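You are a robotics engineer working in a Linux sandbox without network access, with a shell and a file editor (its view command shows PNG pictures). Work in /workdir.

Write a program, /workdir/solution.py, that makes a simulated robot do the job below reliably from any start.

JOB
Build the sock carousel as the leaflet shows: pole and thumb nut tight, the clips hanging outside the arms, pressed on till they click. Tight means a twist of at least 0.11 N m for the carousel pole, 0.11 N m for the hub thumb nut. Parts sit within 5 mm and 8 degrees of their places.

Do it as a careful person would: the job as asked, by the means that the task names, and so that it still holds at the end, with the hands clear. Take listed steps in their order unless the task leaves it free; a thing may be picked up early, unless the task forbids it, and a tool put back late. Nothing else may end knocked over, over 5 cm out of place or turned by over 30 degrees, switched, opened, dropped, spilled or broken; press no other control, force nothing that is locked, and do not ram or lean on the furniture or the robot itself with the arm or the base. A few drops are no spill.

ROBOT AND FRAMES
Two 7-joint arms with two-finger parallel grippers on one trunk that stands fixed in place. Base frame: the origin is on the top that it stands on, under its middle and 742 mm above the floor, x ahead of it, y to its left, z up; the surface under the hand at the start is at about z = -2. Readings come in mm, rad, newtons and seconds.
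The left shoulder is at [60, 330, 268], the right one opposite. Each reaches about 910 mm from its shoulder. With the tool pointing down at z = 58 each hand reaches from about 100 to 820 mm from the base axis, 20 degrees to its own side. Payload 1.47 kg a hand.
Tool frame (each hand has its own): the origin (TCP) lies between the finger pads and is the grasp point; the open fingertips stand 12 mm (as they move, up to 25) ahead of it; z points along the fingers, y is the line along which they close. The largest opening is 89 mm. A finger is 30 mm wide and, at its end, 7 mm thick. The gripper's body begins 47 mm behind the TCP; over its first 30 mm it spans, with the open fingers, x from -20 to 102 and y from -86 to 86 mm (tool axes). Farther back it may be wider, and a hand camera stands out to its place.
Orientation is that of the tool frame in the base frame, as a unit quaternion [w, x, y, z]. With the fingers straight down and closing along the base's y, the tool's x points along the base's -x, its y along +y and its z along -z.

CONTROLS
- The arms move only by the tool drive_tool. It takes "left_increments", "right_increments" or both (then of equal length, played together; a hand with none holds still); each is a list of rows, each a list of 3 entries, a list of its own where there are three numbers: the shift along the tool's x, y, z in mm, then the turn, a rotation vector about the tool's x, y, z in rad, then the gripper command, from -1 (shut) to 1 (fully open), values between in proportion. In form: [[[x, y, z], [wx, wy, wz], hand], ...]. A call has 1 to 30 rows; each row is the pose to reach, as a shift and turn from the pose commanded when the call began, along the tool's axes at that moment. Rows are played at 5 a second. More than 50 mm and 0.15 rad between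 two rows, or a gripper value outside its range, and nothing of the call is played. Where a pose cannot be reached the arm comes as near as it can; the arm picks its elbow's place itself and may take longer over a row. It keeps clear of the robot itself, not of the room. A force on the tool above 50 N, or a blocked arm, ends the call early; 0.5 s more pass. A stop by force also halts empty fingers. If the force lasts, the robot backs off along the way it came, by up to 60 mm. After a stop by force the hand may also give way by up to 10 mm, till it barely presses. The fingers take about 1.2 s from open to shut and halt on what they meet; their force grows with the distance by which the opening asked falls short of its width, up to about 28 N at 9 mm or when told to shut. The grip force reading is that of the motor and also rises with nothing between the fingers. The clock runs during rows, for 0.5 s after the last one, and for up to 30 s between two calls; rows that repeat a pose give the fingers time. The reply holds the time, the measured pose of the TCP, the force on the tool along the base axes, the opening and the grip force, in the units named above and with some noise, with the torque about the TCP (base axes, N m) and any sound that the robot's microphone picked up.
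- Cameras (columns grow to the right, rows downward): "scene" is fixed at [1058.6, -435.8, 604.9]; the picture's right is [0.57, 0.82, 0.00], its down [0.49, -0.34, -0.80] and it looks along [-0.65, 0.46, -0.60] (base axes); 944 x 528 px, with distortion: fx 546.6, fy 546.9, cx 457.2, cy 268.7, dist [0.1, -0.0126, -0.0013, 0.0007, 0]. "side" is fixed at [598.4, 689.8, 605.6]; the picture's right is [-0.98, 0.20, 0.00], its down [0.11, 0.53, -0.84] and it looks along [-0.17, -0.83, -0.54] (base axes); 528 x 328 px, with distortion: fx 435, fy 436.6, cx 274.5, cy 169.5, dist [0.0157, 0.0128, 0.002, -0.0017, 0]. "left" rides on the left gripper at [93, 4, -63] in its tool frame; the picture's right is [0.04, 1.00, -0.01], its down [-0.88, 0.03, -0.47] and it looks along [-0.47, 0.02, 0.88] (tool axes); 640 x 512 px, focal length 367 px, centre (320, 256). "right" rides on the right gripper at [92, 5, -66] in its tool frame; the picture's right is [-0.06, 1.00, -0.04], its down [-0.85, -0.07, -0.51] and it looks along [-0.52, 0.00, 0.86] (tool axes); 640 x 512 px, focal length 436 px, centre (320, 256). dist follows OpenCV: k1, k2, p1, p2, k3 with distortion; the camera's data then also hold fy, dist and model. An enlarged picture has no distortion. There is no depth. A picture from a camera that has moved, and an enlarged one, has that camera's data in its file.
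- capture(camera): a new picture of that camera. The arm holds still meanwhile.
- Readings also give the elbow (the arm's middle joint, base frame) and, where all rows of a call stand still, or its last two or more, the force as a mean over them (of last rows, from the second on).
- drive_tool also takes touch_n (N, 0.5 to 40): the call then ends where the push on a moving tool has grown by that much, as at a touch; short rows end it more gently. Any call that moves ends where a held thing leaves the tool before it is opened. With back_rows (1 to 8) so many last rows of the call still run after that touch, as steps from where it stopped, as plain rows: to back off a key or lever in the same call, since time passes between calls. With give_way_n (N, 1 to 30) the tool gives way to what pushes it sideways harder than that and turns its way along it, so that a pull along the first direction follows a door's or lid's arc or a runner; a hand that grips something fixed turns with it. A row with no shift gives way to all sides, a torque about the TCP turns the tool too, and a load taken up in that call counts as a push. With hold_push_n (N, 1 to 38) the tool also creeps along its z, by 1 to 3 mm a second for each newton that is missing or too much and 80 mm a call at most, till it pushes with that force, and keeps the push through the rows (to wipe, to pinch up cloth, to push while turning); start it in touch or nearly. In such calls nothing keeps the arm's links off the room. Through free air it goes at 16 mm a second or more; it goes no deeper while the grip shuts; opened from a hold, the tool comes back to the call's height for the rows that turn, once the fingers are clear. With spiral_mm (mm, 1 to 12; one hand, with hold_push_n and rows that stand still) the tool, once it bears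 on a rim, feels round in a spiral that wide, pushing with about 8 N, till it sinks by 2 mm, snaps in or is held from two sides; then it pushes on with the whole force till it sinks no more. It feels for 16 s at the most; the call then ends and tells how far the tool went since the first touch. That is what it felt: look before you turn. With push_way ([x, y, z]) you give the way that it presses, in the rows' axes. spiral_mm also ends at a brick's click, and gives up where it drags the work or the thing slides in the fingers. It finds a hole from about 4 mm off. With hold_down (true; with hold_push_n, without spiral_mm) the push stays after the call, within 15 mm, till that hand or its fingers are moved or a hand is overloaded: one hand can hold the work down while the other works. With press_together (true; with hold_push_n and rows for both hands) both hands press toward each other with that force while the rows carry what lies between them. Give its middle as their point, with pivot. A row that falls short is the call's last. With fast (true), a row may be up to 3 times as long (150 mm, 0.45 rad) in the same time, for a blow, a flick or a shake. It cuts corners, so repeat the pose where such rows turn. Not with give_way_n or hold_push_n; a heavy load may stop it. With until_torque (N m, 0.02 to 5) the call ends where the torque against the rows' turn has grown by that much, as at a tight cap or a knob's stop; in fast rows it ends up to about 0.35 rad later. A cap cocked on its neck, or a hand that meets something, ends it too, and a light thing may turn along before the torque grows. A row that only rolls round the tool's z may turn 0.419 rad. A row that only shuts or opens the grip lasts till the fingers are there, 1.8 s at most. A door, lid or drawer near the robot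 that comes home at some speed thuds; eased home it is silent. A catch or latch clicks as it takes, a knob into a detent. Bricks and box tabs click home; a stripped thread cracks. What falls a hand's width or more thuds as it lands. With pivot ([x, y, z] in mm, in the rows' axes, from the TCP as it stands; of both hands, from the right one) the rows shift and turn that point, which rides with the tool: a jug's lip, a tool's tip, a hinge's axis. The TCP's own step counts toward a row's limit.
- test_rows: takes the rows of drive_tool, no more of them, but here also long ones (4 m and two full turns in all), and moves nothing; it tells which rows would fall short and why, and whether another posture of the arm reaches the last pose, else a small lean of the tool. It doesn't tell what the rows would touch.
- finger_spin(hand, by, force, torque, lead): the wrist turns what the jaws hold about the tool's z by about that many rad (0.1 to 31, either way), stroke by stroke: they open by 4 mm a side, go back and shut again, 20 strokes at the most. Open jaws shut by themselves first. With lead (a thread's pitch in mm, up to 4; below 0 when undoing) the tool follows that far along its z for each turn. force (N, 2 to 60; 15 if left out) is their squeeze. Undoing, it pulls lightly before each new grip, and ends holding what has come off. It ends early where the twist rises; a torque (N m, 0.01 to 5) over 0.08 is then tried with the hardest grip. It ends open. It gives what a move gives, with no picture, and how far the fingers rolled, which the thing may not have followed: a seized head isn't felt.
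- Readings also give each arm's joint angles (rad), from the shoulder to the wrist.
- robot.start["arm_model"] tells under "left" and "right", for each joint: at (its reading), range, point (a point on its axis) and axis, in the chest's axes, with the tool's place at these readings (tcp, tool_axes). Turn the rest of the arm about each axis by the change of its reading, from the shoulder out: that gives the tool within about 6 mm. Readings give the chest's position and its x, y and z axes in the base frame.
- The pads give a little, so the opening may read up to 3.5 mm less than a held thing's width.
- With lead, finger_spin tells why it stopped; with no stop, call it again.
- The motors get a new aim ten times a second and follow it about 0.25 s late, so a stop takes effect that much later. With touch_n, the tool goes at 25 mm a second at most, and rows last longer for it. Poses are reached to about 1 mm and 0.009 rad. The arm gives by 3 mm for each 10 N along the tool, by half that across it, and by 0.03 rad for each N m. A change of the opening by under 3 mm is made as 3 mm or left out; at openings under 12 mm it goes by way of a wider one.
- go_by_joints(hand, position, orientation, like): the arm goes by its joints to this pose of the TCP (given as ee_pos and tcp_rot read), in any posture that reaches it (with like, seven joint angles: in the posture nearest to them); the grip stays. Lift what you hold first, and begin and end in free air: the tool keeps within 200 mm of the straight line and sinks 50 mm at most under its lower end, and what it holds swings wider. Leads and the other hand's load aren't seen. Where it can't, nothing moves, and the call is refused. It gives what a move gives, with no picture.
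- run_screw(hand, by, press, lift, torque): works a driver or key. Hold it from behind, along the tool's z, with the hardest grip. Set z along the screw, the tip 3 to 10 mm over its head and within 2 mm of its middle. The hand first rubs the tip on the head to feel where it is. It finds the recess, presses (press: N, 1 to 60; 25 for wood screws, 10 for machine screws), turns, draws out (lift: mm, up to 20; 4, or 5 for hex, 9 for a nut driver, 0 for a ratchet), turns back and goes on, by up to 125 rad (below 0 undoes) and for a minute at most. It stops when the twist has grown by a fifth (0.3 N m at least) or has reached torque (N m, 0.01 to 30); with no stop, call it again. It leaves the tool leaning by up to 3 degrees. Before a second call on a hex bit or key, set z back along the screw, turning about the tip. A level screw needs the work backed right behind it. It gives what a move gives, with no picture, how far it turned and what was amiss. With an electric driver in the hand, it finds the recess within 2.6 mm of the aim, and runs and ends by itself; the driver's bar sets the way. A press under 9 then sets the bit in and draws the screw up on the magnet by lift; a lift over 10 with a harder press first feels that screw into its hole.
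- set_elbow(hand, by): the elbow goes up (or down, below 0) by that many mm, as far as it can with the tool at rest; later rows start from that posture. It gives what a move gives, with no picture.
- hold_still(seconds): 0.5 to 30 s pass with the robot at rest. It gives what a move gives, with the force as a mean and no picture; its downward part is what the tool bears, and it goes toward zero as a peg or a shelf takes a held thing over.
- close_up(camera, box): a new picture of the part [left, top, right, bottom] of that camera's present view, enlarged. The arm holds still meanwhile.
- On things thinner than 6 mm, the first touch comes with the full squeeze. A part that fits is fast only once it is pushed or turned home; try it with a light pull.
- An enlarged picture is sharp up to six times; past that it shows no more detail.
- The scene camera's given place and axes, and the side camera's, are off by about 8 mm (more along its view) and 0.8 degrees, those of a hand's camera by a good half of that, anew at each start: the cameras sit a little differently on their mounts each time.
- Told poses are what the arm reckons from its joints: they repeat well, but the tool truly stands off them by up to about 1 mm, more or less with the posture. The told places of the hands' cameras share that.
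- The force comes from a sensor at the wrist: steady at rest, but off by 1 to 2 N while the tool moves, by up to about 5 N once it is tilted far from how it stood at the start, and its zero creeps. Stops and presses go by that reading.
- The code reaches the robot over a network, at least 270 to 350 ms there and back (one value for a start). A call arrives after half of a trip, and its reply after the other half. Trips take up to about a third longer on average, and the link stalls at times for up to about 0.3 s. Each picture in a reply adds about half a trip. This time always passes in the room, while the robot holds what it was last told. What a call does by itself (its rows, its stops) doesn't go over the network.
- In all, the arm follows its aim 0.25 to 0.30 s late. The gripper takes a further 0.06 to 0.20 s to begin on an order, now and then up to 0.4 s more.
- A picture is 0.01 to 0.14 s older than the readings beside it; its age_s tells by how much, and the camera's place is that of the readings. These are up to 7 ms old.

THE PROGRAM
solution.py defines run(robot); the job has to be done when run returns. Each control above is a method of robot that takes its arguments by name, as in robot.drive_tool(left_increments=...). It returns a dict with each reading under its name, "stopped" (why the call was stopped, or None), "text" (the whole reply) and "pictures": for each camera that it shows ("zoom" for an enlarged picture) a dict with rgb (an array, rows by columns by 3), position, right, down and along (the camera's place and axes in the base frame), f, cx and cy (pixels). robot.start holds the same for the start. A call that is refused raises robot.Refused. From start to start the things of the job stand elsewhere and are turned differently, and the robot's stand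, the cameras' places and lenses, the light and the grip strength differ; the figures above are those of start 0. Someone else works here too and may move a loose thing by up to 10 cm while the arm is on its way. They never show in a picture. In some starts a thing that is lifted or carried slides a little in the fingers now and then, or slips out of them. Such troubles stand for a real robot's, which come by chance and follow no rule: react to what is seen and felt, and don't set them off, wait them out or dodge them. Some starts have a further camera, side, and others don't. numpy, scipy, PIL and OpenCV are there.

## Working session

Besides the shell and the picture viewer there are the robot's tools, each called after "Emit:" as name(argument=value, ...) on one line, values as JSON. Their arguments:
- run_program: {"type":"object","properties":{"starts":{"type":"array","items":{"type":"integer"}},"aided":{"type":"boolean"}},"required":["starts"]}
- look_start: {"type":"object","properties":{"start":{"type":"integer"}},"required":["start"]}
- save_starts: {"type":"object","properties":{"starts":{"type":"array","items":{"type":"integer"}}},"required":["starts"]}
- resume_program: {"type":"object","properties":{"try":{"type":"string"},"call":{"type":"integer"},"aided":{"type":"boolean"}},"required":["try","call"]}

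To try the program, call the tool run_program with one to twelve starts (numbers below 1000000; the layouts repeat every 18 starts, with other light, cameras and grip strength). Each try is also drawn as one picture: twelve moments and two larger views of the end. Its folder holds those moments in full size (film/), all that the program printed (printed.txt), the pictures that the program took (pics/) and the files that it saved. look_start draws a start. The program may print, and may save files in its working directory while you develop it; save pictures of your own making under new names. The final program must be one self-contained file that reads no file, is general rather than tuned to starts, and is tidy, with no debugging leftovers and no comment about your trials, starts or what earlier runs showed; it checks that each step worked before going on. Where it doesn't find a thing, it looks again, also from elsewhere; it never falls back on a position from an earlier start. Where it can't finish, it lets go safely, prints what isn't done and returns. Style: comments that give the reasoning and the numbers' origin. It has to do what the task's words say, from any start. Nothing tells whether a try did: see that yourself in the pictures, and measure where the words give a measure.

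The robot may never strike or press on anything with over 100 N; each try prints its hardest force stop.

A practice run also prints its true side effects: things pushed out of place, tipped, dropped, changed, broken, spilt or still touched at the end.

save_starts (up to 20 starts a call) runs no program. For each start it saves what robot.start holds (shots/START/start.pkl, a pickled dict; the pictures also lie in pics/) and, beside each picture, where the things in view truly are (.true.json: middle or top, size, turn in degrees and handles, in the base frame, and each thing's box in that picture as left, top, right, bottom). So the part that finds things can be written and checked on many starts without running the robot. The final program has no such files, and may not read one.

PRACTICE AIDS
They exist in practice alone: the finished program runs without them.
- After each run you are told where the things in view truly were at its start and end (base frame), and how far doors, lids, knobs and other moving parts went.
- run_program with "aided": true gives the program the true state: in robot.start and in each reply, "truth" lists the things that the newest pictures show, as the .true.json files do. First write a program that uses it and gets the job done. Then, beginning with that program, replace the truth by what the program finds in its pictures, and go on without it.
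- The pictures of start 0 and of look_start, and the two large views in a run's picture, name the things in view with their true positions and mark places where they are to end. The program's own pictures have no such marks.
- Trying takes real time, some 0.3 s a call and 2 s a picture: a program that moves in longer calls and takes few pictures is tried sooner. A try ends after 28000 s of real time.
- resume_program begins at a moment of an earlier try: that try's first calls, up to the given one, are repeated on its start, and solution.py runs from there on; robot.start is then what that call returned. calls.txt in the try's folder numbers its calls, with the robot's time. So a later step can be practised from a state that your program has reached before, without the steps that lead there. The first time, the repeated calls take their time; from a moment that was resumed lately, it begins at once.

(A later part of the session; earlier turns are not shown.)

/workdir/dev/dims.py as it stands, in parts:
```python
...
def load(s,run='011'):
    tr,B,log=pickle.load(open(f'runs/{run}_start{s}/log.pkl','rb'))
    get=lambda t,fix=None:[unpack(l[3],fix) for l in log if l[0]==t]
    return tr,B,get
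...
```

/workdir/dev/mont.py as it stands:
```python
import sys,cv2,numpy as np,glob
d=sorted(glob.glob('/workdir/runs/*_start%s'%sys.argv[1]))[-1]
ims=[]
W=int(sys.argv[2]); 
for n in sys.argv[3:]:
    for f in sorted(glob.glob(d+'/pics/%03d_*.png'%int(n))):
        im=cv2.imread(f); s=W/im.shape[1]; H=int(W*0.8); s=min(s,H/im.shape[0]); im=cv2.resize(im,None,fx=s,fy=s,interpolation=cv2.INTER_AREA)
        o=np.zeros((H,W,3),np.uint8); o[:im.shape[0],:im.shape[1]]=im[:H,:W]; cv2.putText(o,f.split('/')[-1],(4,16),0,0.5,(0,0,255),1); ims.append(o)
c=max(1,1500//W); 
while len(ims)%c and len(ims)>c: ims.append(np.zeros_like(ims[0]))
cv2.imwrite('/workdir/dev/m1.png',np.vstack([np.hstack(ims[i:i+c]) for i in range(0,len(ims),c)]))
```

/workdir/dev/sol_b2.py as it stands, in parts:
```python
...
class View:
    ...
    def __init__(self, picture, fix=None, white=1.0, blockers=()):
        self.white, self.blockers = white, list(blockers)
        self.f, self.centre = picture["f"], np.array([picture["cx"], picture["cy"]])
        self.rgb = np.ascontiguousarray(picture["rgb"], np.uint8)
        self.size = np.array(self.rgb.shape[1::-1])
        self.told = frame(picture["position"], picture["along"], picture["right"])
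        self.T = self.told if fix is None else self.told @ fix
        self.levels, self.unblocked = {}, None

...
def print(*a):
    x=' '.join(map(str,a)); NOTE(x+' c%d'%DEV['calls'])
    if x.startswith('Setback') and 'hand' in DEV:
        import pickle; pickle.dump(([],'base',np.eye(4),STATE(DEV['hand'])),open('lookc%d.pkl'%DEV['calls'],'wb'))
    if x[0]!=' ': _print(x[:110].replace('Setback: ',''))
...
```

View /workdir/dev/m1.png

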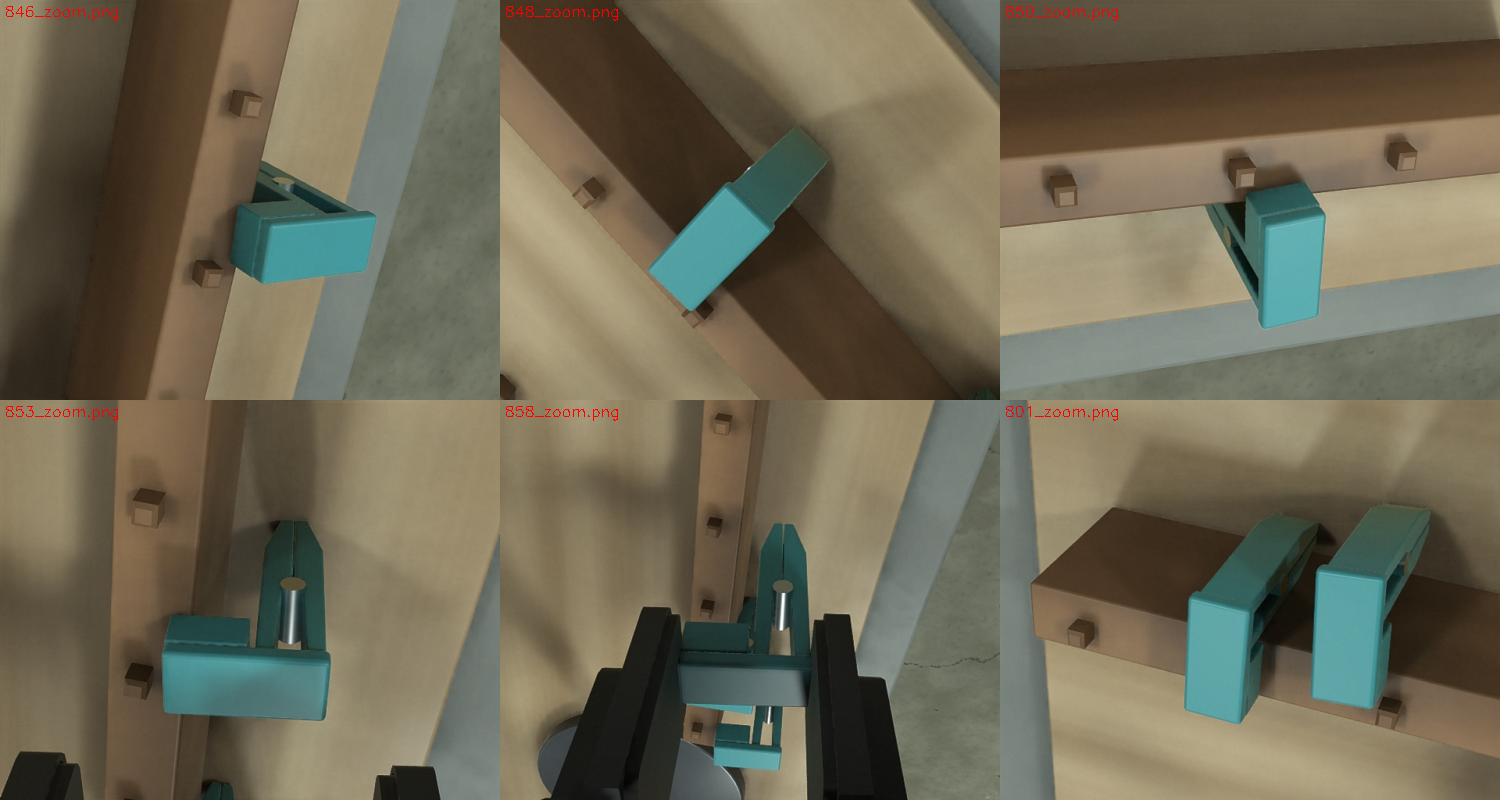

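```bash
cd /workdir && ./py dev/mont.py 80 375 755 757 760 762 767 797 799 803 805 809; cp dev/m1.png dev/m2.png; ./py - <<'E'
import cv2,numpy as np,glob
fs=sorted(glob.glob('/workdir/runs/028_start80/film/*.png'))
ims=[cv2.imread(f) for f in fs]
print(ims[0].shape)
o=[]
for f,im in zip(fs[:9],ims):
    im=cv2.resize(im,(500,int(500*im.shape[0]/im.shape[1])),interpolation=cv2.INTER_AREA); cv2.putText(im,f.split('/')[-1],(4,16),0,0.5,(0,0,255),1); o.append(im)
cv2.imwrite('/workdir/dev/m1.png',np.vstack([np.hstack(o[i:i+3]) for i in (0,3,6)]))
E
```

```text
(400, 640, 3)
```

View /workdir/dev/m1.png

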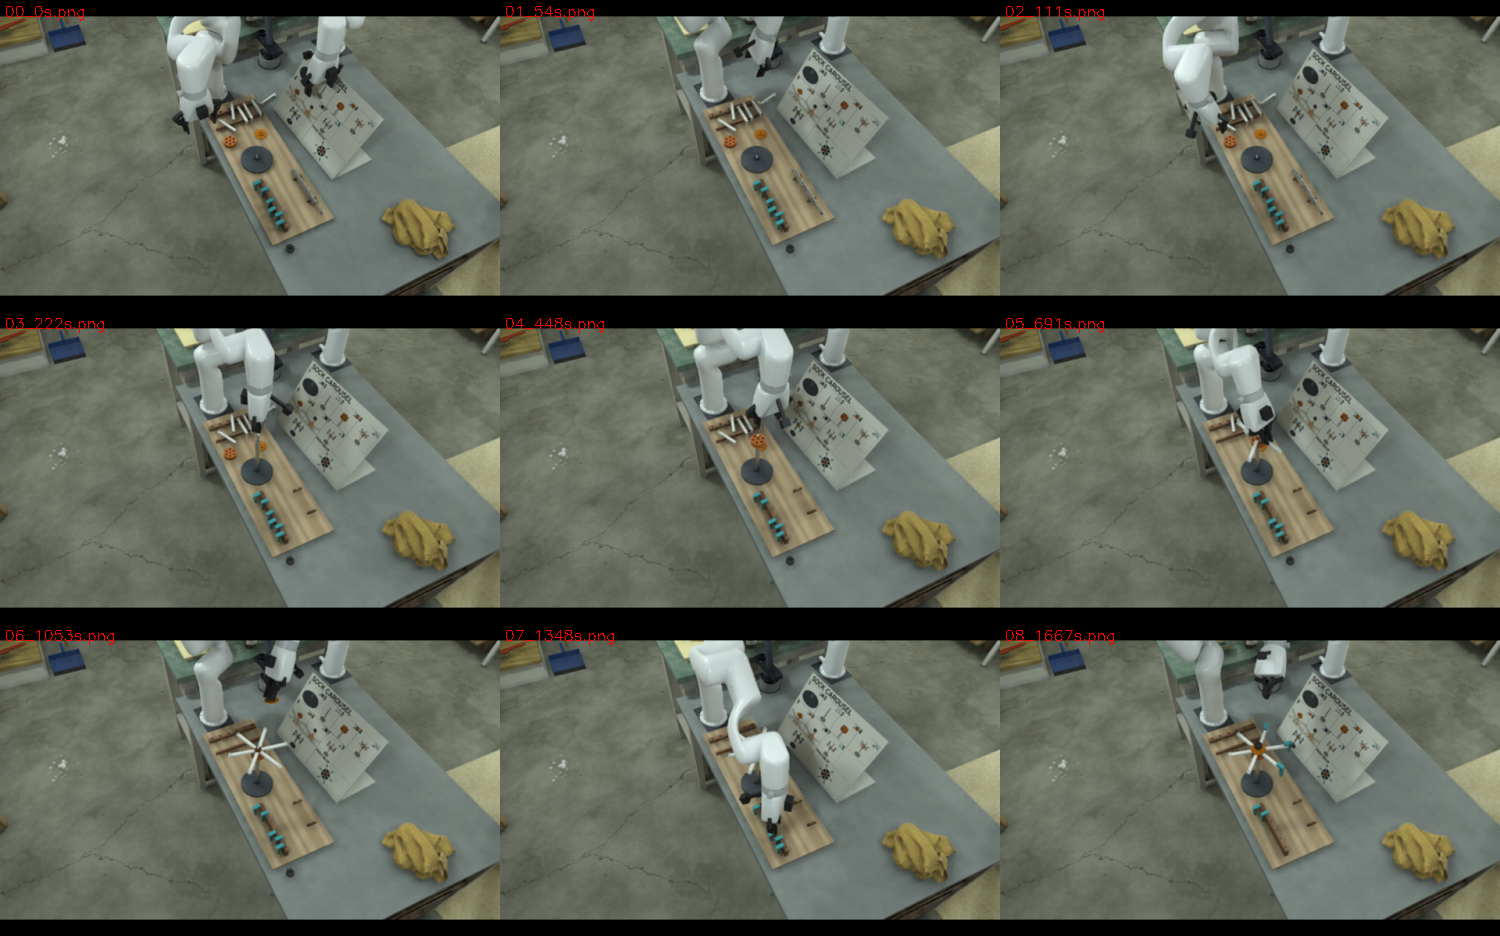

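```bash
cd /workdir && sed -n '1,110p' runs/028_start80/log.txt | grep -v "^    \. " | cut -c1-170; grep -n HEARD runs/028_start80/log.txt | head; for s in 85 81; do echo == $s; grep -n "HEARD\|Setback\|STOP" runs/028_start$s/log.txt | head -40; done
```

```text
alone 8 (0.93 0.93 0.93 0.93 0.97 0.97 0.96 0.97)
cal 8 0.85 [3.0 2.0 5.5] pole 208.7
base 0.88 [483.1 -346.9 7.9]
found cover 0.92 [378.4 -267.9 12.9] 1.00
found nut 0.88 [849.5 -428.4 4.1] 1.00
found pole 0.51 [702.2 -258.5 26.3] -0.05
found arm 0.79 [259.0 -289.9 25.7] 1.00
found arm 0.76 [225.4 -318.5 27.3] 1.00
found arm 0.77 [252.3 -217.2 25.4] 1.00
found arm 0.75 [253.5 -261.3 26.0] 1.00
found arm 0.75 [212.4 -137.8 3.2] -0.01
found arm 0.64 [280.7 -375.4 27.3] 1.00
found clip 0.77 [637.0 -402.6 36.2] 1.00
found clip 0.73 [685.2 -408.0 36.3] 0.99
found clip 0.68 [598.7 -413.2 34.8] 1.00
found clip 0.66 [770.9 -420.8 35.8] 1.00
found clip 0.67 [716.6 -418.5 35.6] 1.00
found clip 0.63 [743.6 -410.3 36.9] 1.00
watcher scene 0.69 2280 [15.3 -4.1 12.4] 0.41 #1 c63
  refit [-0.8 0.3 1.1] [0.0 0.0 0.0] (0.86 0.86 0.90)
  refit [0.0 -0.0 0.0] [0.0 0.0 0.0] (0.91)
  watcher [-1.8 0.5 -0.5] 0.91 #2 c70
inspect pole 3 0.76 moved 8.00 0.06 [701.6 -259.5 24.2] up 0.00 #3 c76 E[ 0.6 -0.5 -0.8] 90/90
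seize pole right cost 1.22 grasp [18.4 0.0 63.7] [-1.0 0.0 -0.3] [-0.3 0.0 1.0] w 16.8 tool z [-0.3 -0.0 -1.0]
  still there 0.68 52 [-0.1 0.1 0.1]
  shut [0.4 0.6 0.4] gap 16.8 [-0.4 0.4 -0.2]
  hold pole 1 0 0.50 22 [-0.1 0.0 -0.2] 0.10 slid 0.66 14 [-0.7 0.1 0.2] 0.81
  held 0.50 [-0.1 0.0 -0.2] 0.10 #4 c84 E[ 0.3 -0.3 -1.3] 90/90
put pole 0.51 tool z [-0.7 -0.7 -0.3] q [0.4 1.0 -0.2 1.2 -0.4 2.1 2.6]
  refit [-0.0 0.0 0.0] [0.0 0.0 0.0] (0.74 0.89)
  hold pole 2 1 0.77 18 [0.1 -0.2 0.1] 0.53 slid 0.77 18 [0.3 -0.3 -0.0] 0.56
  held 0.77 [0.2 -0.3 0.0] 0.59 #5 c88 E[0.  0.2 0.1] 1/0
  refit [-0.0 0.0 0.0] [0.0 0.0 0.0] (0.83 0.91)
  hold pole 2 1 0.76 19 [-0.2 0.2 -0.1] 0.10 slid 0.78 17 [-0.1 0.2 -0.1] 0.07
  held 0.76 [-0.3 0.2 -0.1] 0.10 #6 c91 E[0.5 0.3 0.4] 0/0
  try (0 0) H 4.98 of 13.2 [0.3 2.3 3.6] at [0.5 0.1]
  on pole H 4.98 [0.3 2.3 3.6] 
  seat pole set 0.80 H 4.60 aside 0.18 angle 0.19 #7 c108 E[ 0.3 -0.4 -0. ] 0/0
  spin None 16.0 [0.3 0.5 -3.4] 2.59
  spin the twist at the wrist rose to the torque asked for 7.40 [0.0 0.3 -4.8] -0.29
    twist 0.15 0.17 0.17 0.21 0.16 0.08 0.17 0.18 0.18 0.18 [-0.8 -0.7 6.4]
  seat pole fast 0.82 H -0.20 aside 0.26 angle 0.08 #8 c140 E[ 0.3 -0.4 -0.8] 0/0
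  refit [0.1 0.3 -1.0] [0.0 0.0 0.0] (0.85 0.79 0.82)
  refit [-0.0 0.0 0.0] [0.0 0.0 0.0] (0.75)
  watcher [0.4 -0.7 -0.5] 0.75 #9 c141 E[ 0.3 -0.3 -1.6] 0/0
== done pole t 354 real 1041
inspect hub 3 0.94 moved 0.12 0.00 [357.8 -399.7 17.9] up 1.00 #10 c148 E[-0.2 -0.7 -0.1] 0/0
seize hub right cost 1.31 grasp [-0.0 0.0 25.7] [0.0 0.0 -1.0] [1.0 0.0 0.0] w 52.4 tool z [-0.0 -0.0 -1.0]
  still there 0.93 224 [0.4 0.4 0.3]
  shut [0.5 0.0 0.1] gap 52.4 [-0.3 -0.1 0.5]
  HEARD thud, thud c156
  hold hub 1 0 0.94 12 [-0.1 0.0 -0.1] 0.07 slid 0.94 11 [-0.6 -0.0 0.2] 0.14
  held 0.94 [-0.1 0.0 -0.1] 0.07 #11 c157 E[ 0.4  0.3 -0. ] 0/0
put hub 0.22 tool z [0.0 -0.0 -1.0] q [-0.0 -0.1 -0.0 2.2 -0.0 1.1 -2.4]
  refit [-0.0 -0.0 0.0] [0.0 0.0 0.0] (0.84 0.81)
  hold hub 2 1 0.96 11 [-0.7 0.2 0.8] 0.24 slid 0.97 10 [-0.7 0.2 0.8] 0.31
  held 0.97 [-0.4 0.2 0.8] 0.27 #12 c162 E[ 0.7 -0.7 -0.8] 0/0
  refit [-0.0 -0.0 0.0] [0.0 0.0 0.0] (0.83 0.81)
  hold hub 2 1 0.95 16 [-0.3 -0.1 -0.1] 0.18 slid 0.95 16 [-0.3 -0.1 -0.1] 0.21
  held 0.97 [0.0 -0.1 -0.1] 0.12 #13 c165 E[ 0.9 -0.1 -1. ] 0/0
  try (0 0) H 1.03 of 50.1 [-0.6 -0.3 5.8] at [0.2 0.2]
  on hub H 1.03 [-0.6 -0.3 5.8] 
  refit [0.1 0.0 -0.0] [0.0 0.0 0.0] (0.85 0.79 0.81)
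  seat hub fast 0.96 H 1.49 aside 0.49 angle 0.10 #14 c203 E[-0.  -0.3 -0.4] 0/0
  refit [-0.4 0.1 1.4] [0.1 -0.3 -0.0] (0.91 0.73 0.83)
  refit [0.0 -0.0 -0.0] [-0.0 0.0 -0.0] (0.85)
  watcher [-0.7 0.4 0.1] 0.85 #15 c204 E[ 0.  -0.2 -0.3] 0/0
== done hub t 446 real 1239
inspect arm 3 0.85 moved 1.58 0.02 [212.5 -137.5 4.1] up -0.01 #16 c213 E[ 0.5 -0.5  0.1] 91/90 yaw13
seize arm right cost 2.66 grasp [42.4 24.6 4.7] [-0.3 -1.0 0.0] [1.0 -0.3 0.0] w 9.36 tool z [0.1 -0.3 -1.0]
  still there 0.87 93 [-0.2 0.3 -0.1]
  shut [-0.1 -0.3 0.4] gap 9.20 [-0.5 0.7 0.6]
61:  HEARD thud, thud c156
498:  HEARD snap c738
537:  HEARD snap c782
591:  HEARD snap c846
639:  HEARD snap c993
676:  HEARD snap c1039
== 85
128:Setback: the arm is not where it was. c243
168:Setback: the fingers missed the arm. c304
172:Setback: the arm is not on its seat. c310
531:  STOP drive_tool stopped in row 5 (right hand): the force on the tool changed by as much as was asked; the commanded pose now lies on the row's line, as far along as the tool got [ 886. -366.   27.] [ 1.  -1.5  1.6] c909
533:Setback: the fingers did not get the nut. c911
539:Setback: there is no way to take the nut. c925
570:  HEARD thud, thud c979
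589:Setback: the clip is not where it was. c1011
621:  HEARD snap c1150
659:  HEARD snap c1193
703:  HEARD snap c1246
739:  HEARD snap c1289
783:  HEARD snap c1346
795:Setback: a missing clip is nowhere to be seen. c1458
== 81
420:Setback: the cover has been moved. c663
560:  HEARD snap c862
597:  HEARD snap c902
616:Setback: the clip slipped out of the fingers. c931
648:  HEARD snap c1071
705:  HEARD snap c1137
745:  HEARD snap c1186
757:Setback: a missing clip is nowhere to be seen. c1296
765:Setback: a missing clip is nowhere to be seen. c1403
773:Setback: a missing clip is nowhere to be seen. c1511
```

```bash
cd /workdir && sed -n '525,592p' runs/028_start85/log.txt | grep -v "^    \. \|refit\|swing" | cut -c1-200; sed -n '1,22p' runs/028_start85/log.txt;  sed -n '150,160p' runs/028_start80/calls.txt;  sed -n '972,982p' runs/028_start85/calls.txt; grep -c thud runs/02[0-9]_start*/log.txt | grep -v ":0"
```

```text
  watcher [0.1 0.0 0.2] 0.58 #70 c897 E[ 0.5 -1.1 -0.8] 0/1 yaw144
== done cover t 1622 real 3658
inspect nut 3 0.83 moved 1.97 0.05 [904.8 -359.3 1.9] up 1.00 #71 c903 E[-0.2 -0.3 -0.1] 2/0 yaw144
seize nut right cost 3.27 grasp [14.8 0.0 28.3] [-0.9 0.0 -0.5] [-0.5 0.0 0.9] w 28.9 tool z [0.8 0.3 -0.5]
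  still there 0.86 84 [-0.1 0.4 0.0]
  STOP drive_tool stopped in row 5 (right hand): the force on the tool changed by as much as was asked; the commanded pose now lies on the row's line, as far along as the tool got [ 886. -366.   27.] 
  shut [-1.4 -0.0 6.1] gap 38.1 [1.0 -1.5 1.6]
Setback: the fingers did not get the nut. c911
  turn 0.00 6.14
  watcher [-0.2 -0.0 -0.1] 0.58 #72 c919 E[ 0.4 -1.2 -0.5] 0/1 yaw144
inspect nut 3 0.85 moved 0.23 0.04 [905.0 -359.4 1.9] up 1.00 #73 c925 E[-0.  -0.4 -0.1] 1/0 yaw144
Setback: there is no way to take the nut. c925
  turn 0.00 6.14
  watcher [-0.0 0.1 -0.1] 0.57 #74 c932 E[ 0.4 -1.2 -0.7] 1/1 yaw144
inspect nut 3 0.83 moved 0.37 0.13 [905.2 -359.2 1.8] up 1.00 #75 c938 E[ 0.2 -0.2 -0.2] 1/0 yaw144
seize nut right cost 2.25 grasp [14.8 0.0 28.3] [-0.9 0.0 -0.5] [-0.5 0.0 0.9] w 28.9 tool z [0.7 0.5 -0.5]
  still there 0.86 84 [-0.1 0.4 0.2]
  shut [1.1 0.0 0.2] gap 28.4 [1.4 -0.8 -0.2]
  hold nut 1 0 0.80 12 [0.1 0.1 0.1] 0.01 slid 0.83 10 [-1.3 0.1 2.2] 1.98
  held 0.80 [0.1 0.1 0.1] 0.01 #76 c947 E[-0.4 -0.3  0.3] 1/0 yaw144
put nut 0.46 tool z [-0.3 -0.8 -0.5] q [0.5 0.6 -0.0 1.3 -0.6 2.1 2.4]
  turn 0.00 6.14
  hold nut 2 1 0.83 15 [-0.3 -0.3 0.2] 0.06 slid 0.84 13 [-0.4 -0.3 1.3] 3.56
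  held 0.85 [-0.3 -0.3 0.4] 0.10 #77 c953 E[-0.3 -0.3 -0. ] 0/1 yaw144
  turn 0.00 6.14
  hold nut 2 1 0.79 18 [0.0 -0.0 -0.0] 0.06 slid 0.79 18 [0.2 -0.1 0.4] 2.26
  held 0.86 [0.1 -0.0 -0.1] 0.14 #78 c956 E[ 0.2 -0.1 -0.2] 0/1 yaw144
  try (0 0) H 9.97 of 11.9 [0.2 0.2 3.6] at [0.0 -0.3]
  on nut H 9.97 [0.2 0.2 3.6] 
  turn 0.00 6.14
  seat nut set 0.87 H 9.05 aside 0.15 angle 0.33 #79 c970 E[ 0.6 -0.1 -0.3] 0/0 yaw144
  spin None 16.0 [-0.2 -0.1 -3.5] 2.42
  spin None 15.9 [0.1 0.2 -7.2] 2.60
  HEARD thud, thud c979
  spin None 15.7 [-0.5 0.5 -10.1] 2.60
  spin the twist at the wrist rose to the torque asked for 0.02 [-0.2 0.4 -10.7] -0.27
    twist 0.09 0.12 0.12 0.16 0.17 0.18 0.21 0.24 0.21 [-0.4 -0.1 6.9]
  turn -4.00 4.35
  seat nut fast 0.84 H 0.58 aside 0.29 angle 0.55 #80 c1005 E[ 0.6 -0.1 -0.7] 1/0 yaw140
== done nut t 1997 real 4589
inspect clip 3 0.09 moved 4.80 0.23 [839.7 -299.6 33.8] up 1.00 #81 c1011 E[56.7 14.4  1.8] 6/4 yaw140
Setback: the clip is not where it was. c1011
alone 8 (0.93 0.93 0.93 0.96 0.97 0.97 0.97 0.97)
cal 8 0.96 [-5.0 0.8 6.4] pole 215.1
base 0.91 [512.2 -250.7 5.3]
found cover 0.94 [374.2 -157.3 10.6] 1.00
found nut 0.91 [906.2 -360.2 0.5] 1.00
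found pole 0.73 [731.6 -146.1 20.6] -0.00
found arm 0.81 [271.9 -141.9 23.6] 1.00
found arm 0.80 [278.3 -215.7 23.8] 1.00
found arm 0.82 [176.4 -313.0 8.4] 1.00
found arm 0.77 [277.7 -179.7 23.7] 1.00
found arm 0.77 [178.2 -140.2 10.8] 0.00
found arm 0.51 [196.4 -238.7 25.8] -0.94
found clip 0.82 [646.6 -309.9 33.8] 0.99
found clip 0.76 [782.9 -315.1 32.3] 1.00
found clip 0.73 [836.6 -299.7 34.2] 1.00
found clip 0.69 [751.9 -307.6 33.6] 1.00
found clip 0.67 [682.1 -307.7 33.8] 1.00
found clip 0.57 [722.7 -307.0 34.0] 1.00
watcher scene 0.68 2150 [1.0 -4.7 0.1] 0.97 #1 c63
  refit [-0.1 0.3 0.2] [0.0 0.0 0.0] (0.86 0.87 0.93)
  refit [0.0 -0.0 0.0] [0.0 0.0 0.0] (0.89)
  watcher [-0.7 0.1 -0.4] 0.89 #2 c70
150 374.0 s go_by_joints
151 378.5 s go_by_joints
152 378.8 s close_up
153 380.8 s drive_tool
154 382.8 s drive_tool
155 384.9 s drive_tool
156 387.1 s drive_tool
157 387.4 s capture
158 389.3 s go_by_joints
159 395.6 s go_by_joints
160 396.9 s go_by_joints
972 1757.8 s go_by_joints
973 1761.6 s drive_tool
974 1763.1 s drive_tool
975 1816.7 s finger_spin
976 1817.9 s drive_tool
977 1880.8 s finger_spin
978 1882.0 s drive_tool
979 1944.2 s finger_spin
980 1945.5 s drive_tool
981 1966.8 s finger_spin
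982 1968.0 s drive_tool
runs/027_start55/log.txt:2
runs/027_start64/log.txt:2
runs/027_start69/log.txt:3
runs/027_start70/log.txt:2
runs/027_start71/log.txt:1
runs/028_start80/log.txt:1
runs/028_start85/log.txt:1
```

```bash
cd /workdir && cat dev/rv.py | head -60; cat > dev/at.py <<'E'
# at.py START x y z radius [first last] : crops of every picture that shows the point
import sys,cv2,numpy as np,glob,json
d=sorted(glob.glob('/workdir/runs/*_start%s'%sys.argv[1]))[-1]
p=np.array(list(map(float,sys.argv[2:5]))); r=float(sys.argv[5]); a,b=(int(sys.argv[6]),int(sys.argv[7])) if len(sys.argv)>7 else (0,99999)
ims=[]
for f in sorted(glob.glob(d+'/pics/*.json'),key=lambda f:int(f.split('/')[-1].split('_')[0])):
    n=int(f.split('/')[-1].split('_')[0])
    if not a<=n<=b or 'true' in f: continue
    j=json.load(open(f)); v=p-np.array(j['position']); z=v@j['along']
    if z<30: continue
    u=j['cx']+j['f']*(v@j['right'])/z; w=j['cy']+j['f']*(v@j['down'])/z; R=j['f']*r/z
    im=cv2.imread(f[:-4]+'png')
    if not(0<u<im.shape[1] and 0<w<im.shape[0]): continue
    s=125/R; o=cv2.warpAffine(im,np.array([[s,0,125-s*u],[0,s,125-s*w]]),(250,250),flags=cv2.INTER_CUBIC)
    cv2.putText(o,f.split('/')[-1][:-5],(4,16),0,0.5,(0,0,255),1); ims.append(o)
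print(len(ims))
if len(ims)>24: ims=[ims[int(i)] for i in np.linspace(0,len(ims)-1,24)]
while len(ims)%6: ims.append(np.zeros_like(ims[0]))
cv2.imwrite('/workdir/dev/m1.png',np.vstack([np.hstack(ims[i:i+6]) for i in range(0,len(ims),6)]))
E
./py dev/at.py 80 685 -408 36 55 0 260
```

```text
from look import *
from sv import each,NAMES
def runviews(s,upto=200):
    d=rundir(str(s)); V=[]; side='right'
    def pic(f): p=json.load(open(f[:-3]+'json')); p['rgb']=cv2.imread(f)[...,::-1]; return p
    st=start_of(int(d[:-1].split('start')[-1])%18); w,x,y,z=st['right_tcp_rot']; T=pose(Rotation.from_quat([x,y,z,w]).as_matrix(),st['right_ee_pos'])
    m=inv(T)@View(st['pictures']['right']).told
    for f in sorted(glob.glob(d+'pics/*.png'),key=lambda f:int(os.path.basename(f).split('_')[0])):
        n=int(os.path.basename(f).split('_')[0])
        if 0<n<=upto:
            v=View(pic(f)); v.blockers=placed(finger_solids(89),v.told@inv(m)); v.n=n; v.zoom='zoom' in f; V.append(v)
    w=grey_point(V[:7])
    for v in V: v.white=w
    return V
def truths(s):
    T={}
    for f in glob.glob(rundir(str(s))+'pics/000_*true.json'): T.update({(t['name'],tuple(t['centre'])):t for t in json.load(open(f))})
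    return list(T.values())
21
```

View /workdir/dev/m1.png

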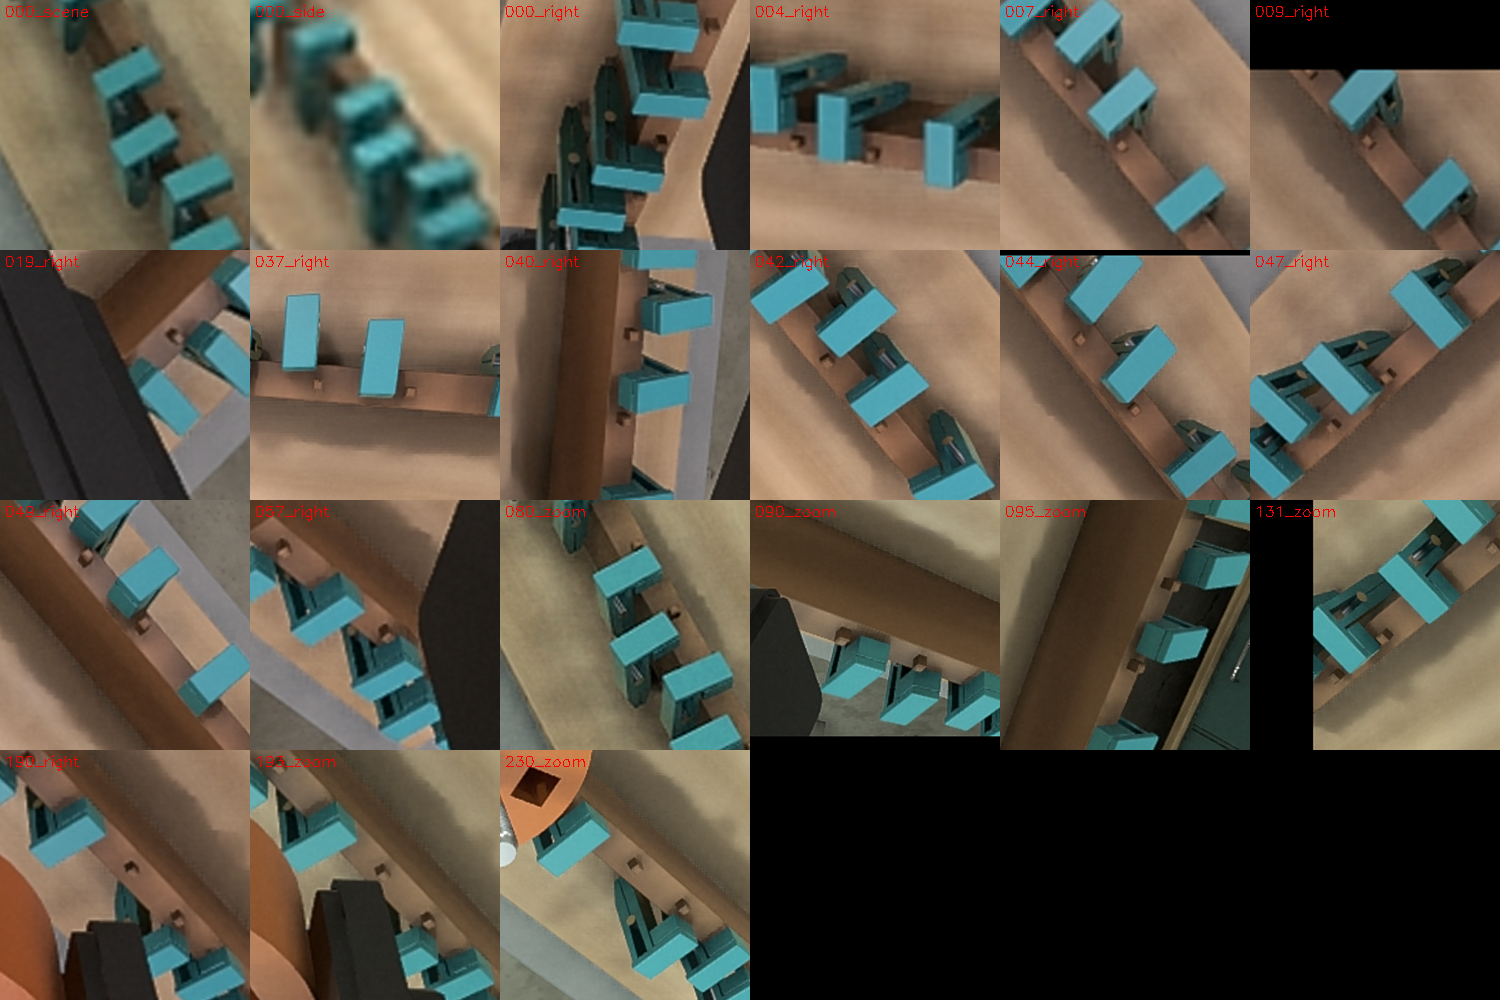

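```bash
cd /workdir && cat src/j_survey.py src/g_scene.py; cat dev/look.py
```

```text
# --------------------------------------------------------------------------
# The survey: the board, the camera's true place, and every part.
# --------------------------------------------------------------------------

def nearest_views(views, point, count=4):
    """The views that show the point largest."""
    showing = [view for view in views if view.shows(point + 15 * np.array([EX, EY, -EX, -EY]), border=5).all()]
    return sorted(showing, key=lambda view: norm(view.eye - point) / view.f)[:count]


def mean_likeness(views, colour, points):
    values = [colour(view.sample(view.project(points)[None]))[0][view.shows(points)] for view in views]
    return np.concatenate(values + [[0]]).mean()


def overview(hand):
    """Looks over the whole table from high up, and finds the board and the leaflet roughly."""
    scene, side, views = hand.scene, np.sign(hand.chain.shoulder[1]), []
    hand.other.rest()
    for x, y in ((450, 550), (700, 330), (480, 300), (280, 220), (280, -130), (480, 0), (700, 0)):
        views += hand.look_round(np.array([x, side * y, 0.0]), 580, 1, 78)
    if not views:
        raise Trouble("the hand can't look over the table")
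    hand.white = grey_point(views)
    for view in views:
        view.white = hand.white
    score, board = (spots(views, wooden, (690, 252), [8], (450, 0), (650, 800), 1, 8, 1) + [(0, None)])[0]
    if score < 0.4:
        raise Trouble("the board is not to be seen")
    # The clips' rail tells the board's ends apart.
    half = np.array(list(itertools.product(range(80, 350, 6), range(-130, 130, 6), [50])))
    board = max(board, board @ turn(EZ, np.pi), key=lambda T: mean_likeness(views, teal, apply(T, half)))
    scene.board = board @ shift(-4, -19)
    scene.leaflet = find_leaflet(views, scene.board @ shift(z=-10), 6)
    scene.furniture = [box((-430, 430), (-150, 220), (0, 75)).placed(scene.board)]
    return views


def find_leaflet(views, beside, within):
    """The leaflet stands somewhere behind the board and faces it."""
    shape = Shape([leaflet_solid()], 10)
    guesses = [beside @ shift(x, y) @ turn(EZ, angle * DEG)
               for x in range(-120, 151, 45) for y in (190, 230, 270) for angle in range(-36, 25, 12)]
    return best_fit(views, shape, guesses, 30, within, sigma=(50, 50, 5, 1e-3, 1e-3, 0.2))[1]


def unburied(shape, T, solids):
    """The pose T, raised by up to 12 mm if that frees the shape from the solids: a spot's level is no surer."""
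    return next((shift(z=z) @ T for z in (0, 4, 8, 12) if overlap(shape, shift(z=z) @ T, solids) < 3), T)


def recognise(kind, views, table, around, radius, most, within, others=()):
    """What may be parts of this kind within the radius: (support, pose), the likeliest first."""
    found, colour = [], kind.shape.colour
    for size, heights, poses in kind.lies:
        levels = np.add.outer(table, heights).ravel()
        for score, spot in spots(views, colour, size, levels, around, radius, most, 2.0, min(len(views), 2)):
            near = nearest_views(views, spot[:3, 3], 6)
            face = apply(spot, np.outer(np.linspace(-0.4, 0.4, 9) * size[0], EX))
            if score > 0.3 and mean_likeness(near, colour, face) > 0.25:
                guesses = [unburied(kind.shape, spot @ T, others) for T in poses]
                sure, T = best_fit(near, kind.shape, guesses, 3.5 + min(size) / 12, within, others)
                if score > 0.55 and sure < kind.proof + 0.1:
                    # A fit that reaches far may be drawn to a neighbour's edges.
                    sure, T = max((sure, T), best_fit(near, kind.shape, guesses, 2, within, others), key=lambda result: result[0])
                found.append((sure + 0.3 * score, len(found), sure, T))
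    return [entry[2:] for entry in sorted(found, reverse=True)]


def seen_alone(kind, view, point):
    """How sure one picture is of such a part near the point, and its pose there. Before
    the camera is calibrated the pictures disagree, and depths are off by centimetres."""
    return (recognise(kind, [view], (-40, -20, 0, 20), point, 55, 2, 0.6) + [(0, None)])[0]


def orange_discs(scene, views):
    """Where the hub and the cover lie, the one that is more like the hub first."""
    def vote(point):
        return np.median([seen_alone(scene.kinds["hub"], view, point)[0] for view in nearest_views(views, point)] or [0])

    discs = spots(views, orange, [54], [10, 20, 30], scene.board[:3, 3], 450, 3, 3)
    return sorted((T[:3, 3] for _, T in discs), key=vote, reverse=True)[:2]


def calibrate(hand, views, point):
    """Finds the camera's true place and the kit's scale from pictures of the hub, which has the
    crispest edges. Near and far pictures tell the scale from a shift along the camera's axis.
    Tells whether the hub was at the point."""
    scene, kind = hand.scene, hand.scene.kinds["hub"]
    top = 2 * kind.shape.middle
    close = hand.look_round(point, 220, 4, 70, 55, roll=True)
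    close += hand.look_round(point, 320, 8 - len(close), 50, 55, roll=True)
    alone = [(sure, view, T) for view in close for sure, T in [seen_alone(kind, view, point)] if sure > 0.6]
    note('alone', len(close), [a[0] for a in alone])
    if len(alone) < 4:
        return False
    # The camera is told to about 5 mm and half a degree.
    doubt = np.array([5, 5, 5, 0.01, 0.01, 0.01])

    def misses(x):
        """How far each picture's line of sight to the hub passes the point x[6:], with the camera moved by x[:6]."""
        return np.concatenate([0.3 * x[:6] / doubt] + [
            250 * (unit(apply(inv(view.T) @ T, top)) - unit(apply(inv(nudged(view.T, x[:6])), x[6:])))
            for _, view, T in alone])

    def moved(x):
        return nudged(T, x[6:12]) @ np.diag([1 + x[12]] * 3 + [1])

    def term(view):
        return view, kind.shape, lambda x: view.T @ inv(nudged(view.T, x[:6])) @ moved(x), ()

    def move_cameras(x):
        for view in views + close:
            view.T = nudged(view.T, x[:6])

    x = least_squares(misses, np.append(np.zeros(6), point), loss="soft_l1", x_scale=np.append(doubt, [5] * 3)).x
    T = pose(max(alone, key=lambda entry: entry[0])[2][:3, :3], x[6:]) @ shift(*-top)
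    move_cameras(x)
    for some, first in ((close, 3), (close + nearest_views(views, point, 6), 0.8)):
        x = align([term(view) for view in some], [*doubt, 5, 5, 5, 0.1, 0.1, 0.1, 0.04], narrowing(first, 0.25) + [0.25])
        T = moved(x)
        move_cameras(x)
    fix = inv(close[0].told) @ close[0].T
    note('cal', len(close), support(close, kind.shape, T, 0.3), fix[:3, 3], 'pole', 223 * scene.scale * norm(T[:3, 0]))
    if support(close, kind.shape, T, 0.3) < 0.55:
        for view in views:
            view.T = view.told @ hand.fix
        return False
    hand.fix, hand.calibrated, scene.scale = fix, True, scene.scale * norm(T[:3, 0])
    scene.kinds = make_kinds(scene.scale)
    scene.parts = [Part(scene.kinds["hub"], frame(T[:3, 3], T[:3, 2], T[:3, 0]))]
    return True


def find_base(scene, views):
    kind = scene.kinds["base"]
    for _, spot in spots(views, grey, kind.lies[0].size, [5, 15, 25], scene.board[:3, 3], 220, 2, 4, 1):
        T = fit(views, kind.shape, spot @ shift(z=-7), 15, 0.5, (15, 15, 15, FIXED, FIXED, FIXED))
        note('base', support(views, kind.shape, T), T[:3, 3])
        if support(views, kind.shape, T) > kind.proof:
            return T
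    raise Trouble("the base is not to be seen")


def measure_fixtures(hand, views):
    """Fits the base, the board and the leaflet. The base gives the board's height best."""
    scene = hand.scene
    base, board = find_base(scene, views), Shape([s.scaled(scene.scale) for s in board_solids()], 4)
    guesses = [pose(scene.board[:3, :3], (*T[:2, 3], base[2, 3])) @ turn(EZ, angle * DEG)
               for T in (base, scene.board) for angle in range(-6, 7, 2)]
    sure, scene.board = best_fit(views, board, guesses, 12, 0.7, sigma=(20, 20, FIXED, FIXED, FIXED, 0.1))
    if sure < 0.4:
        raise Trouble("the board is not as it should be")
    scene.leaflet = fit(views, Shape([leaflet_solid()], 10), scene.leaflet, 20, 1.5, (20, 20, 10, 0.03, FIXED, 0.1))
    scene.table = scene.board[2, 3] - 10.5
    # The leaflet has a flat foot behind it, and each of the robot's arms stands on a plate.
    scene.furniture = placed(board.solids, scene.board) + placed([leaflet_solid(), box(423, (0, 150), (0, 3))], scene.leaflet)
    scene.furniture += [box(130, 130, (-30, 0)).placed(shift(*arm.chain.shoulder[:2])) for arm in (hand, hand.other)]
    # A higher bench with things on it stands beyond the end of the board where the arms lie.
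    scene.fence.append(box((-2000, -650), (-600, 250), (-200, 330)).placed(scene.board))
    scene.parts.append(Part(scene.kinds["base"], base, "fitted"))


def vacant(scene, kind, T, without=()):
    """Whether a part at T would be another one than those that are known."""
    return all(norm(part.middle - apply(T, kind.shape.middle)) > 9 for part in scene.parts if part not in without)


def find_parts(scene, views, around, radius, level, doubt=0.0):
    """Adds the missing parts that the views show within the radius, lying on or a little over the level.
    The kinds come in such an order that a place is taken before a likeness could claim it.
    doubt raises the bar, for views that may well not show the part at all."""
    for kind in scene.kinds.values():
        if scene.lacks(kind.name):
            for sure, T in recognise(kind, views, level, around, radius, 2 * kind.count + 3, 0.5, scene.solids()):
                if (scene.lacks(kind.name) and sure > kind.proof + doubt and vacant(scene, kind, T)
                        and overlap(kind.shape, T, scene.solids()) < 3 and not adopt(scene, kind, T)):
                    scene.parts.append(Part(kind, T))
                    note('found', kind.name, sure, scene.parts[-1].middle, T[2, 2])


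def tour(hand, stops=((-300, -40), (-300, 130), (330, 30), (150, 40), (-60, 40)), distance=350, elevation=68):
    """Three pictures of each of the stops, given as places on the board; by default they cover it and its margins."""
    points = apply(hand.scene.board, [(x, y, 10) for x, y in stops])
    return [view for point in points if point[0] > 60 for view in hand.look_round(point, distance, 3, elevation)]


def place_watcher(watcher, hand):
    """Finds a fixed camera's true place from the board and the parts. Tells whether that worked."""
    scene, (base,) = hand.scene, hand.scene.having("base")
    view, pivot = watcher.snap(base.middle, 280, hand), shift(*base.middle)
    # Its told place and direction put things up to 40 mm off, so begin with the base alone.
    guesses = [shift(x, y) @ base.T for x, y in itertools.product(range(-50, 51, 25), repeat=2)]
    _, T = best_fit([view], base.kind.shape, guesses, 15, 1.0, sigma=(20, 20, *[FIXED] * 4))
    view.T = shift(*(base.T - T)[:3, 3]) @ view.T
    things = [(part.kind.shape, part.T, scene.solids([part])) for part in scene.parts]
    things.append((Shape([s.scaled(scene.scale) for s in board_solids()], 4), scene.board, ()))
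    x = align([(view, shape, lambda x, T=T: nudged(pivot, x) @ inv(pivot) @ T, others) for shape, T, others in things],
              (10, 10, 10, 0.015, 0.015, 0.015), narrowing(12, 0.6))
    watcher.whole.T = view.T = pivot @ inv(nudged(pivot, x)) @ view.T
    met, total = np.sum([edge_counts([view], shape, T, 0.8, others) for shape, T, others in things], 0)
    note('watcher', watcher.name, met / total, int(total), (view.T - view.told)[:3, 3], apart(view.T, view.told)[1] / DEG, LOOK([view], base.kind, base.T))
    return met / total > 0.45


def survey(hand):
    """Finds everything, and returns the hand that is nearer to the board: it does the building."""
    scene = hand.scene
    views = overview(hand)
    if norm(hand.other.chain.shoulder - scene.board[:3, 3]) < norm(hand.chain.shoulder - scene.board[:3, 3]) - 50:
        hand = hand.other
        views = overview(hand)
    views += tour(hand)
    if not any(calibrate(hand, views, point) for point in orange_discs(scene, views)):
        raise Trouble("the hub can't be made out")
    measure_fixtures(hand, views)
    find_parts(scene, views, scene.board[:3, 3], 500, scene.table)
    hand.rest()
    watchers = [Watcher(hand.robot, name) for name in ("scene", "side") if name in hand.robot.start["pictures"]]
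    # Enlarged six times, a camera should give two pixels to the millimetre.
    scene.watchers = [each for each in watchers if each.whole.px_per_mm(scene.board[:3, 3]) > 0.33 and place_watcher(each, hand)]
    return hand


# --------------------------------------------------------------------------
# What stands where.
# --------------------------------------------------------------------------

def board_solids():
    """The work board and what is built on it, with x toward the clips and z = 0 on its top:
    the board, the arms' two rails (one with room for pegs), the clips' rail, and the pole's two rests."""
    rest = [box(8, 40, (0, 8)), box(8, (9.5, 15.5), (0, 18.5)), box(8, (-15.5, -9.5), (0, 18.5))]
    rails = [box(x, (-95, 135), (0, 18)) for x in ((-312, -305), (-297, -290), (-223.5, -213.5))]
    return [box(720, (-110, 150), (-10, 0)), *rails, box((107, 344), (-49, -33), (0, 46)),
            *placed(rest, shift(149, 110)), *placed(rest, shift(257, 110))]


def leaflet_solid():
    """The leaflet's plate, from the middle of its lower edge, leaning toward +y."""
    return box(423, (0, 303), (-1.5, 0)).placed(turn(EX, 60 * DEG))


class Scene:
    """All that is known of the table. Until it has been seen, all under the leaflet's height is shunned."""

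    def __init__(self):
        self.scale, self.kinds, self.parts = 0.97, make_kinds(0.97), []
        self.table, self.board, self.leaflet = 10.0, None, None
        self.last_seen, self.sought = None, None
        self.furniture, self.watchers = [box((170, 2000), 4000, (0, 280))], []
        # The fence shuts off the room behind the robot, which no picture shows, and its post, which leans back.
        self.fence = [box((-2000, -90), 4000, (-200, 300)), box((-2000, -300), 4000, 4000), box((-2000, 0), 160, 4000)]

    def solids(self, without=()):
        """The table, the robot's post, the furniture, and the parts that no hand holds."""
        return [box(4000, 4000, (self.table - 200, self.table)), rod(120, (-50, 1200)), *self.furniture,
                *(s for part in self.parts if part.state != "held" and part not in without for s in part.solids())]

    def built(self):
        return [part for part in self.parts if part.state not in ("loose", "held")]

    def having(self, name, *states):
        return [part for part in self.parts if part.kind.name == name and (not states or part.state in states)]

    def lacks(self, name):
        return self.kinds[name].count - len(self.having(name))

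    def strike_off(self, part):
        self.parts.remove(part)
        self.last_seen, self.sought = part.middle, None


from lib import *
def rundir(d): return f'/tmp/mock{d[1:]}/' if d[0]=='m' else sorted(glob.glob(f'/workdir/runs/*{d}' if '_' in d else f'/workdir/runs/*_start{d}'))[-1]+'/'
def SC0():
    import lib; m=lib.make_kinds; lib.make_kinds=lambda s:None; d=Scene().__dict__; lib.make_kinds=m; return d
def look(d,n,hands=False):
    P,name,T,st=pickle.load(open(rundir(d)+f'look{n}.pkl','rb'))
    V=[unpack(dict(p,rgb=cv2.imdecode(p['jpg'],1))) for p in P]; sc=Scene.__new__(Scene); sc.__dict__.update(SC0()); H=[]
    if hands:
        class R: start=start_of(int(rundir(d)[:-1].split('start')[-1].split('mock')[-1])%18)
        H=[Hand(R,k,sc) for k in ('right','left')]; H[0].other,H[1].other=H[::-1]
    RESTORE(st,sc,H); sc.fence.append(box((-2000, -650), (-600, 250), (-200, 330)).placed(sc.board)); k=sc.kinds[name]; part=min(sc.having(name),key=lambda p:norm(p.middle-apply(T,k.shape.middle))-1e4*(p.state=='held'))
    return (V,part,T,sc,*H)
if __name__=='__main__':
    ims=[]; a=[x for x in sys.argv[1:] if x[0]!='-']
    for x in a:
        d,n=x.split(':'); V,p,T,sc=look(d,n)
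        ims+=[label(v.rgb.copy() if '-raw' in sys.argv else draw(v,p.kind.shape,T,others=sc.solids([p])),x) for v in V]
    tile(ims,min(3,len(ims)),w=None if len(ims)<3 else 480)
```

```bash
cd /workdir && python3 - <<'E'
import json,glob
for s in (80,85):
    T={}
    for f in glob.glob('runs/028_start%d/pics/000_*true.json'%s): T.update({(t['name'],tuple(t['centre'])):t for t in json.load(open(f))})
    for t in T.values():
        if 'clip' in t['name'] or 'board' in t['name'] or 'rail' in t['name']: print(s,{k:v for k,v in t.items() if k!='box'})
E
ls shots | tr '\n' ' '; ls runs/028_start80/pics/*true* | wc -l
```

```text
0 1 10 11 12 13 14 15 16 17 2 3 4 5 6 7 8 9 0ls: cannot access 'runs/028_start80/pics/*true*': No such file or directory
```

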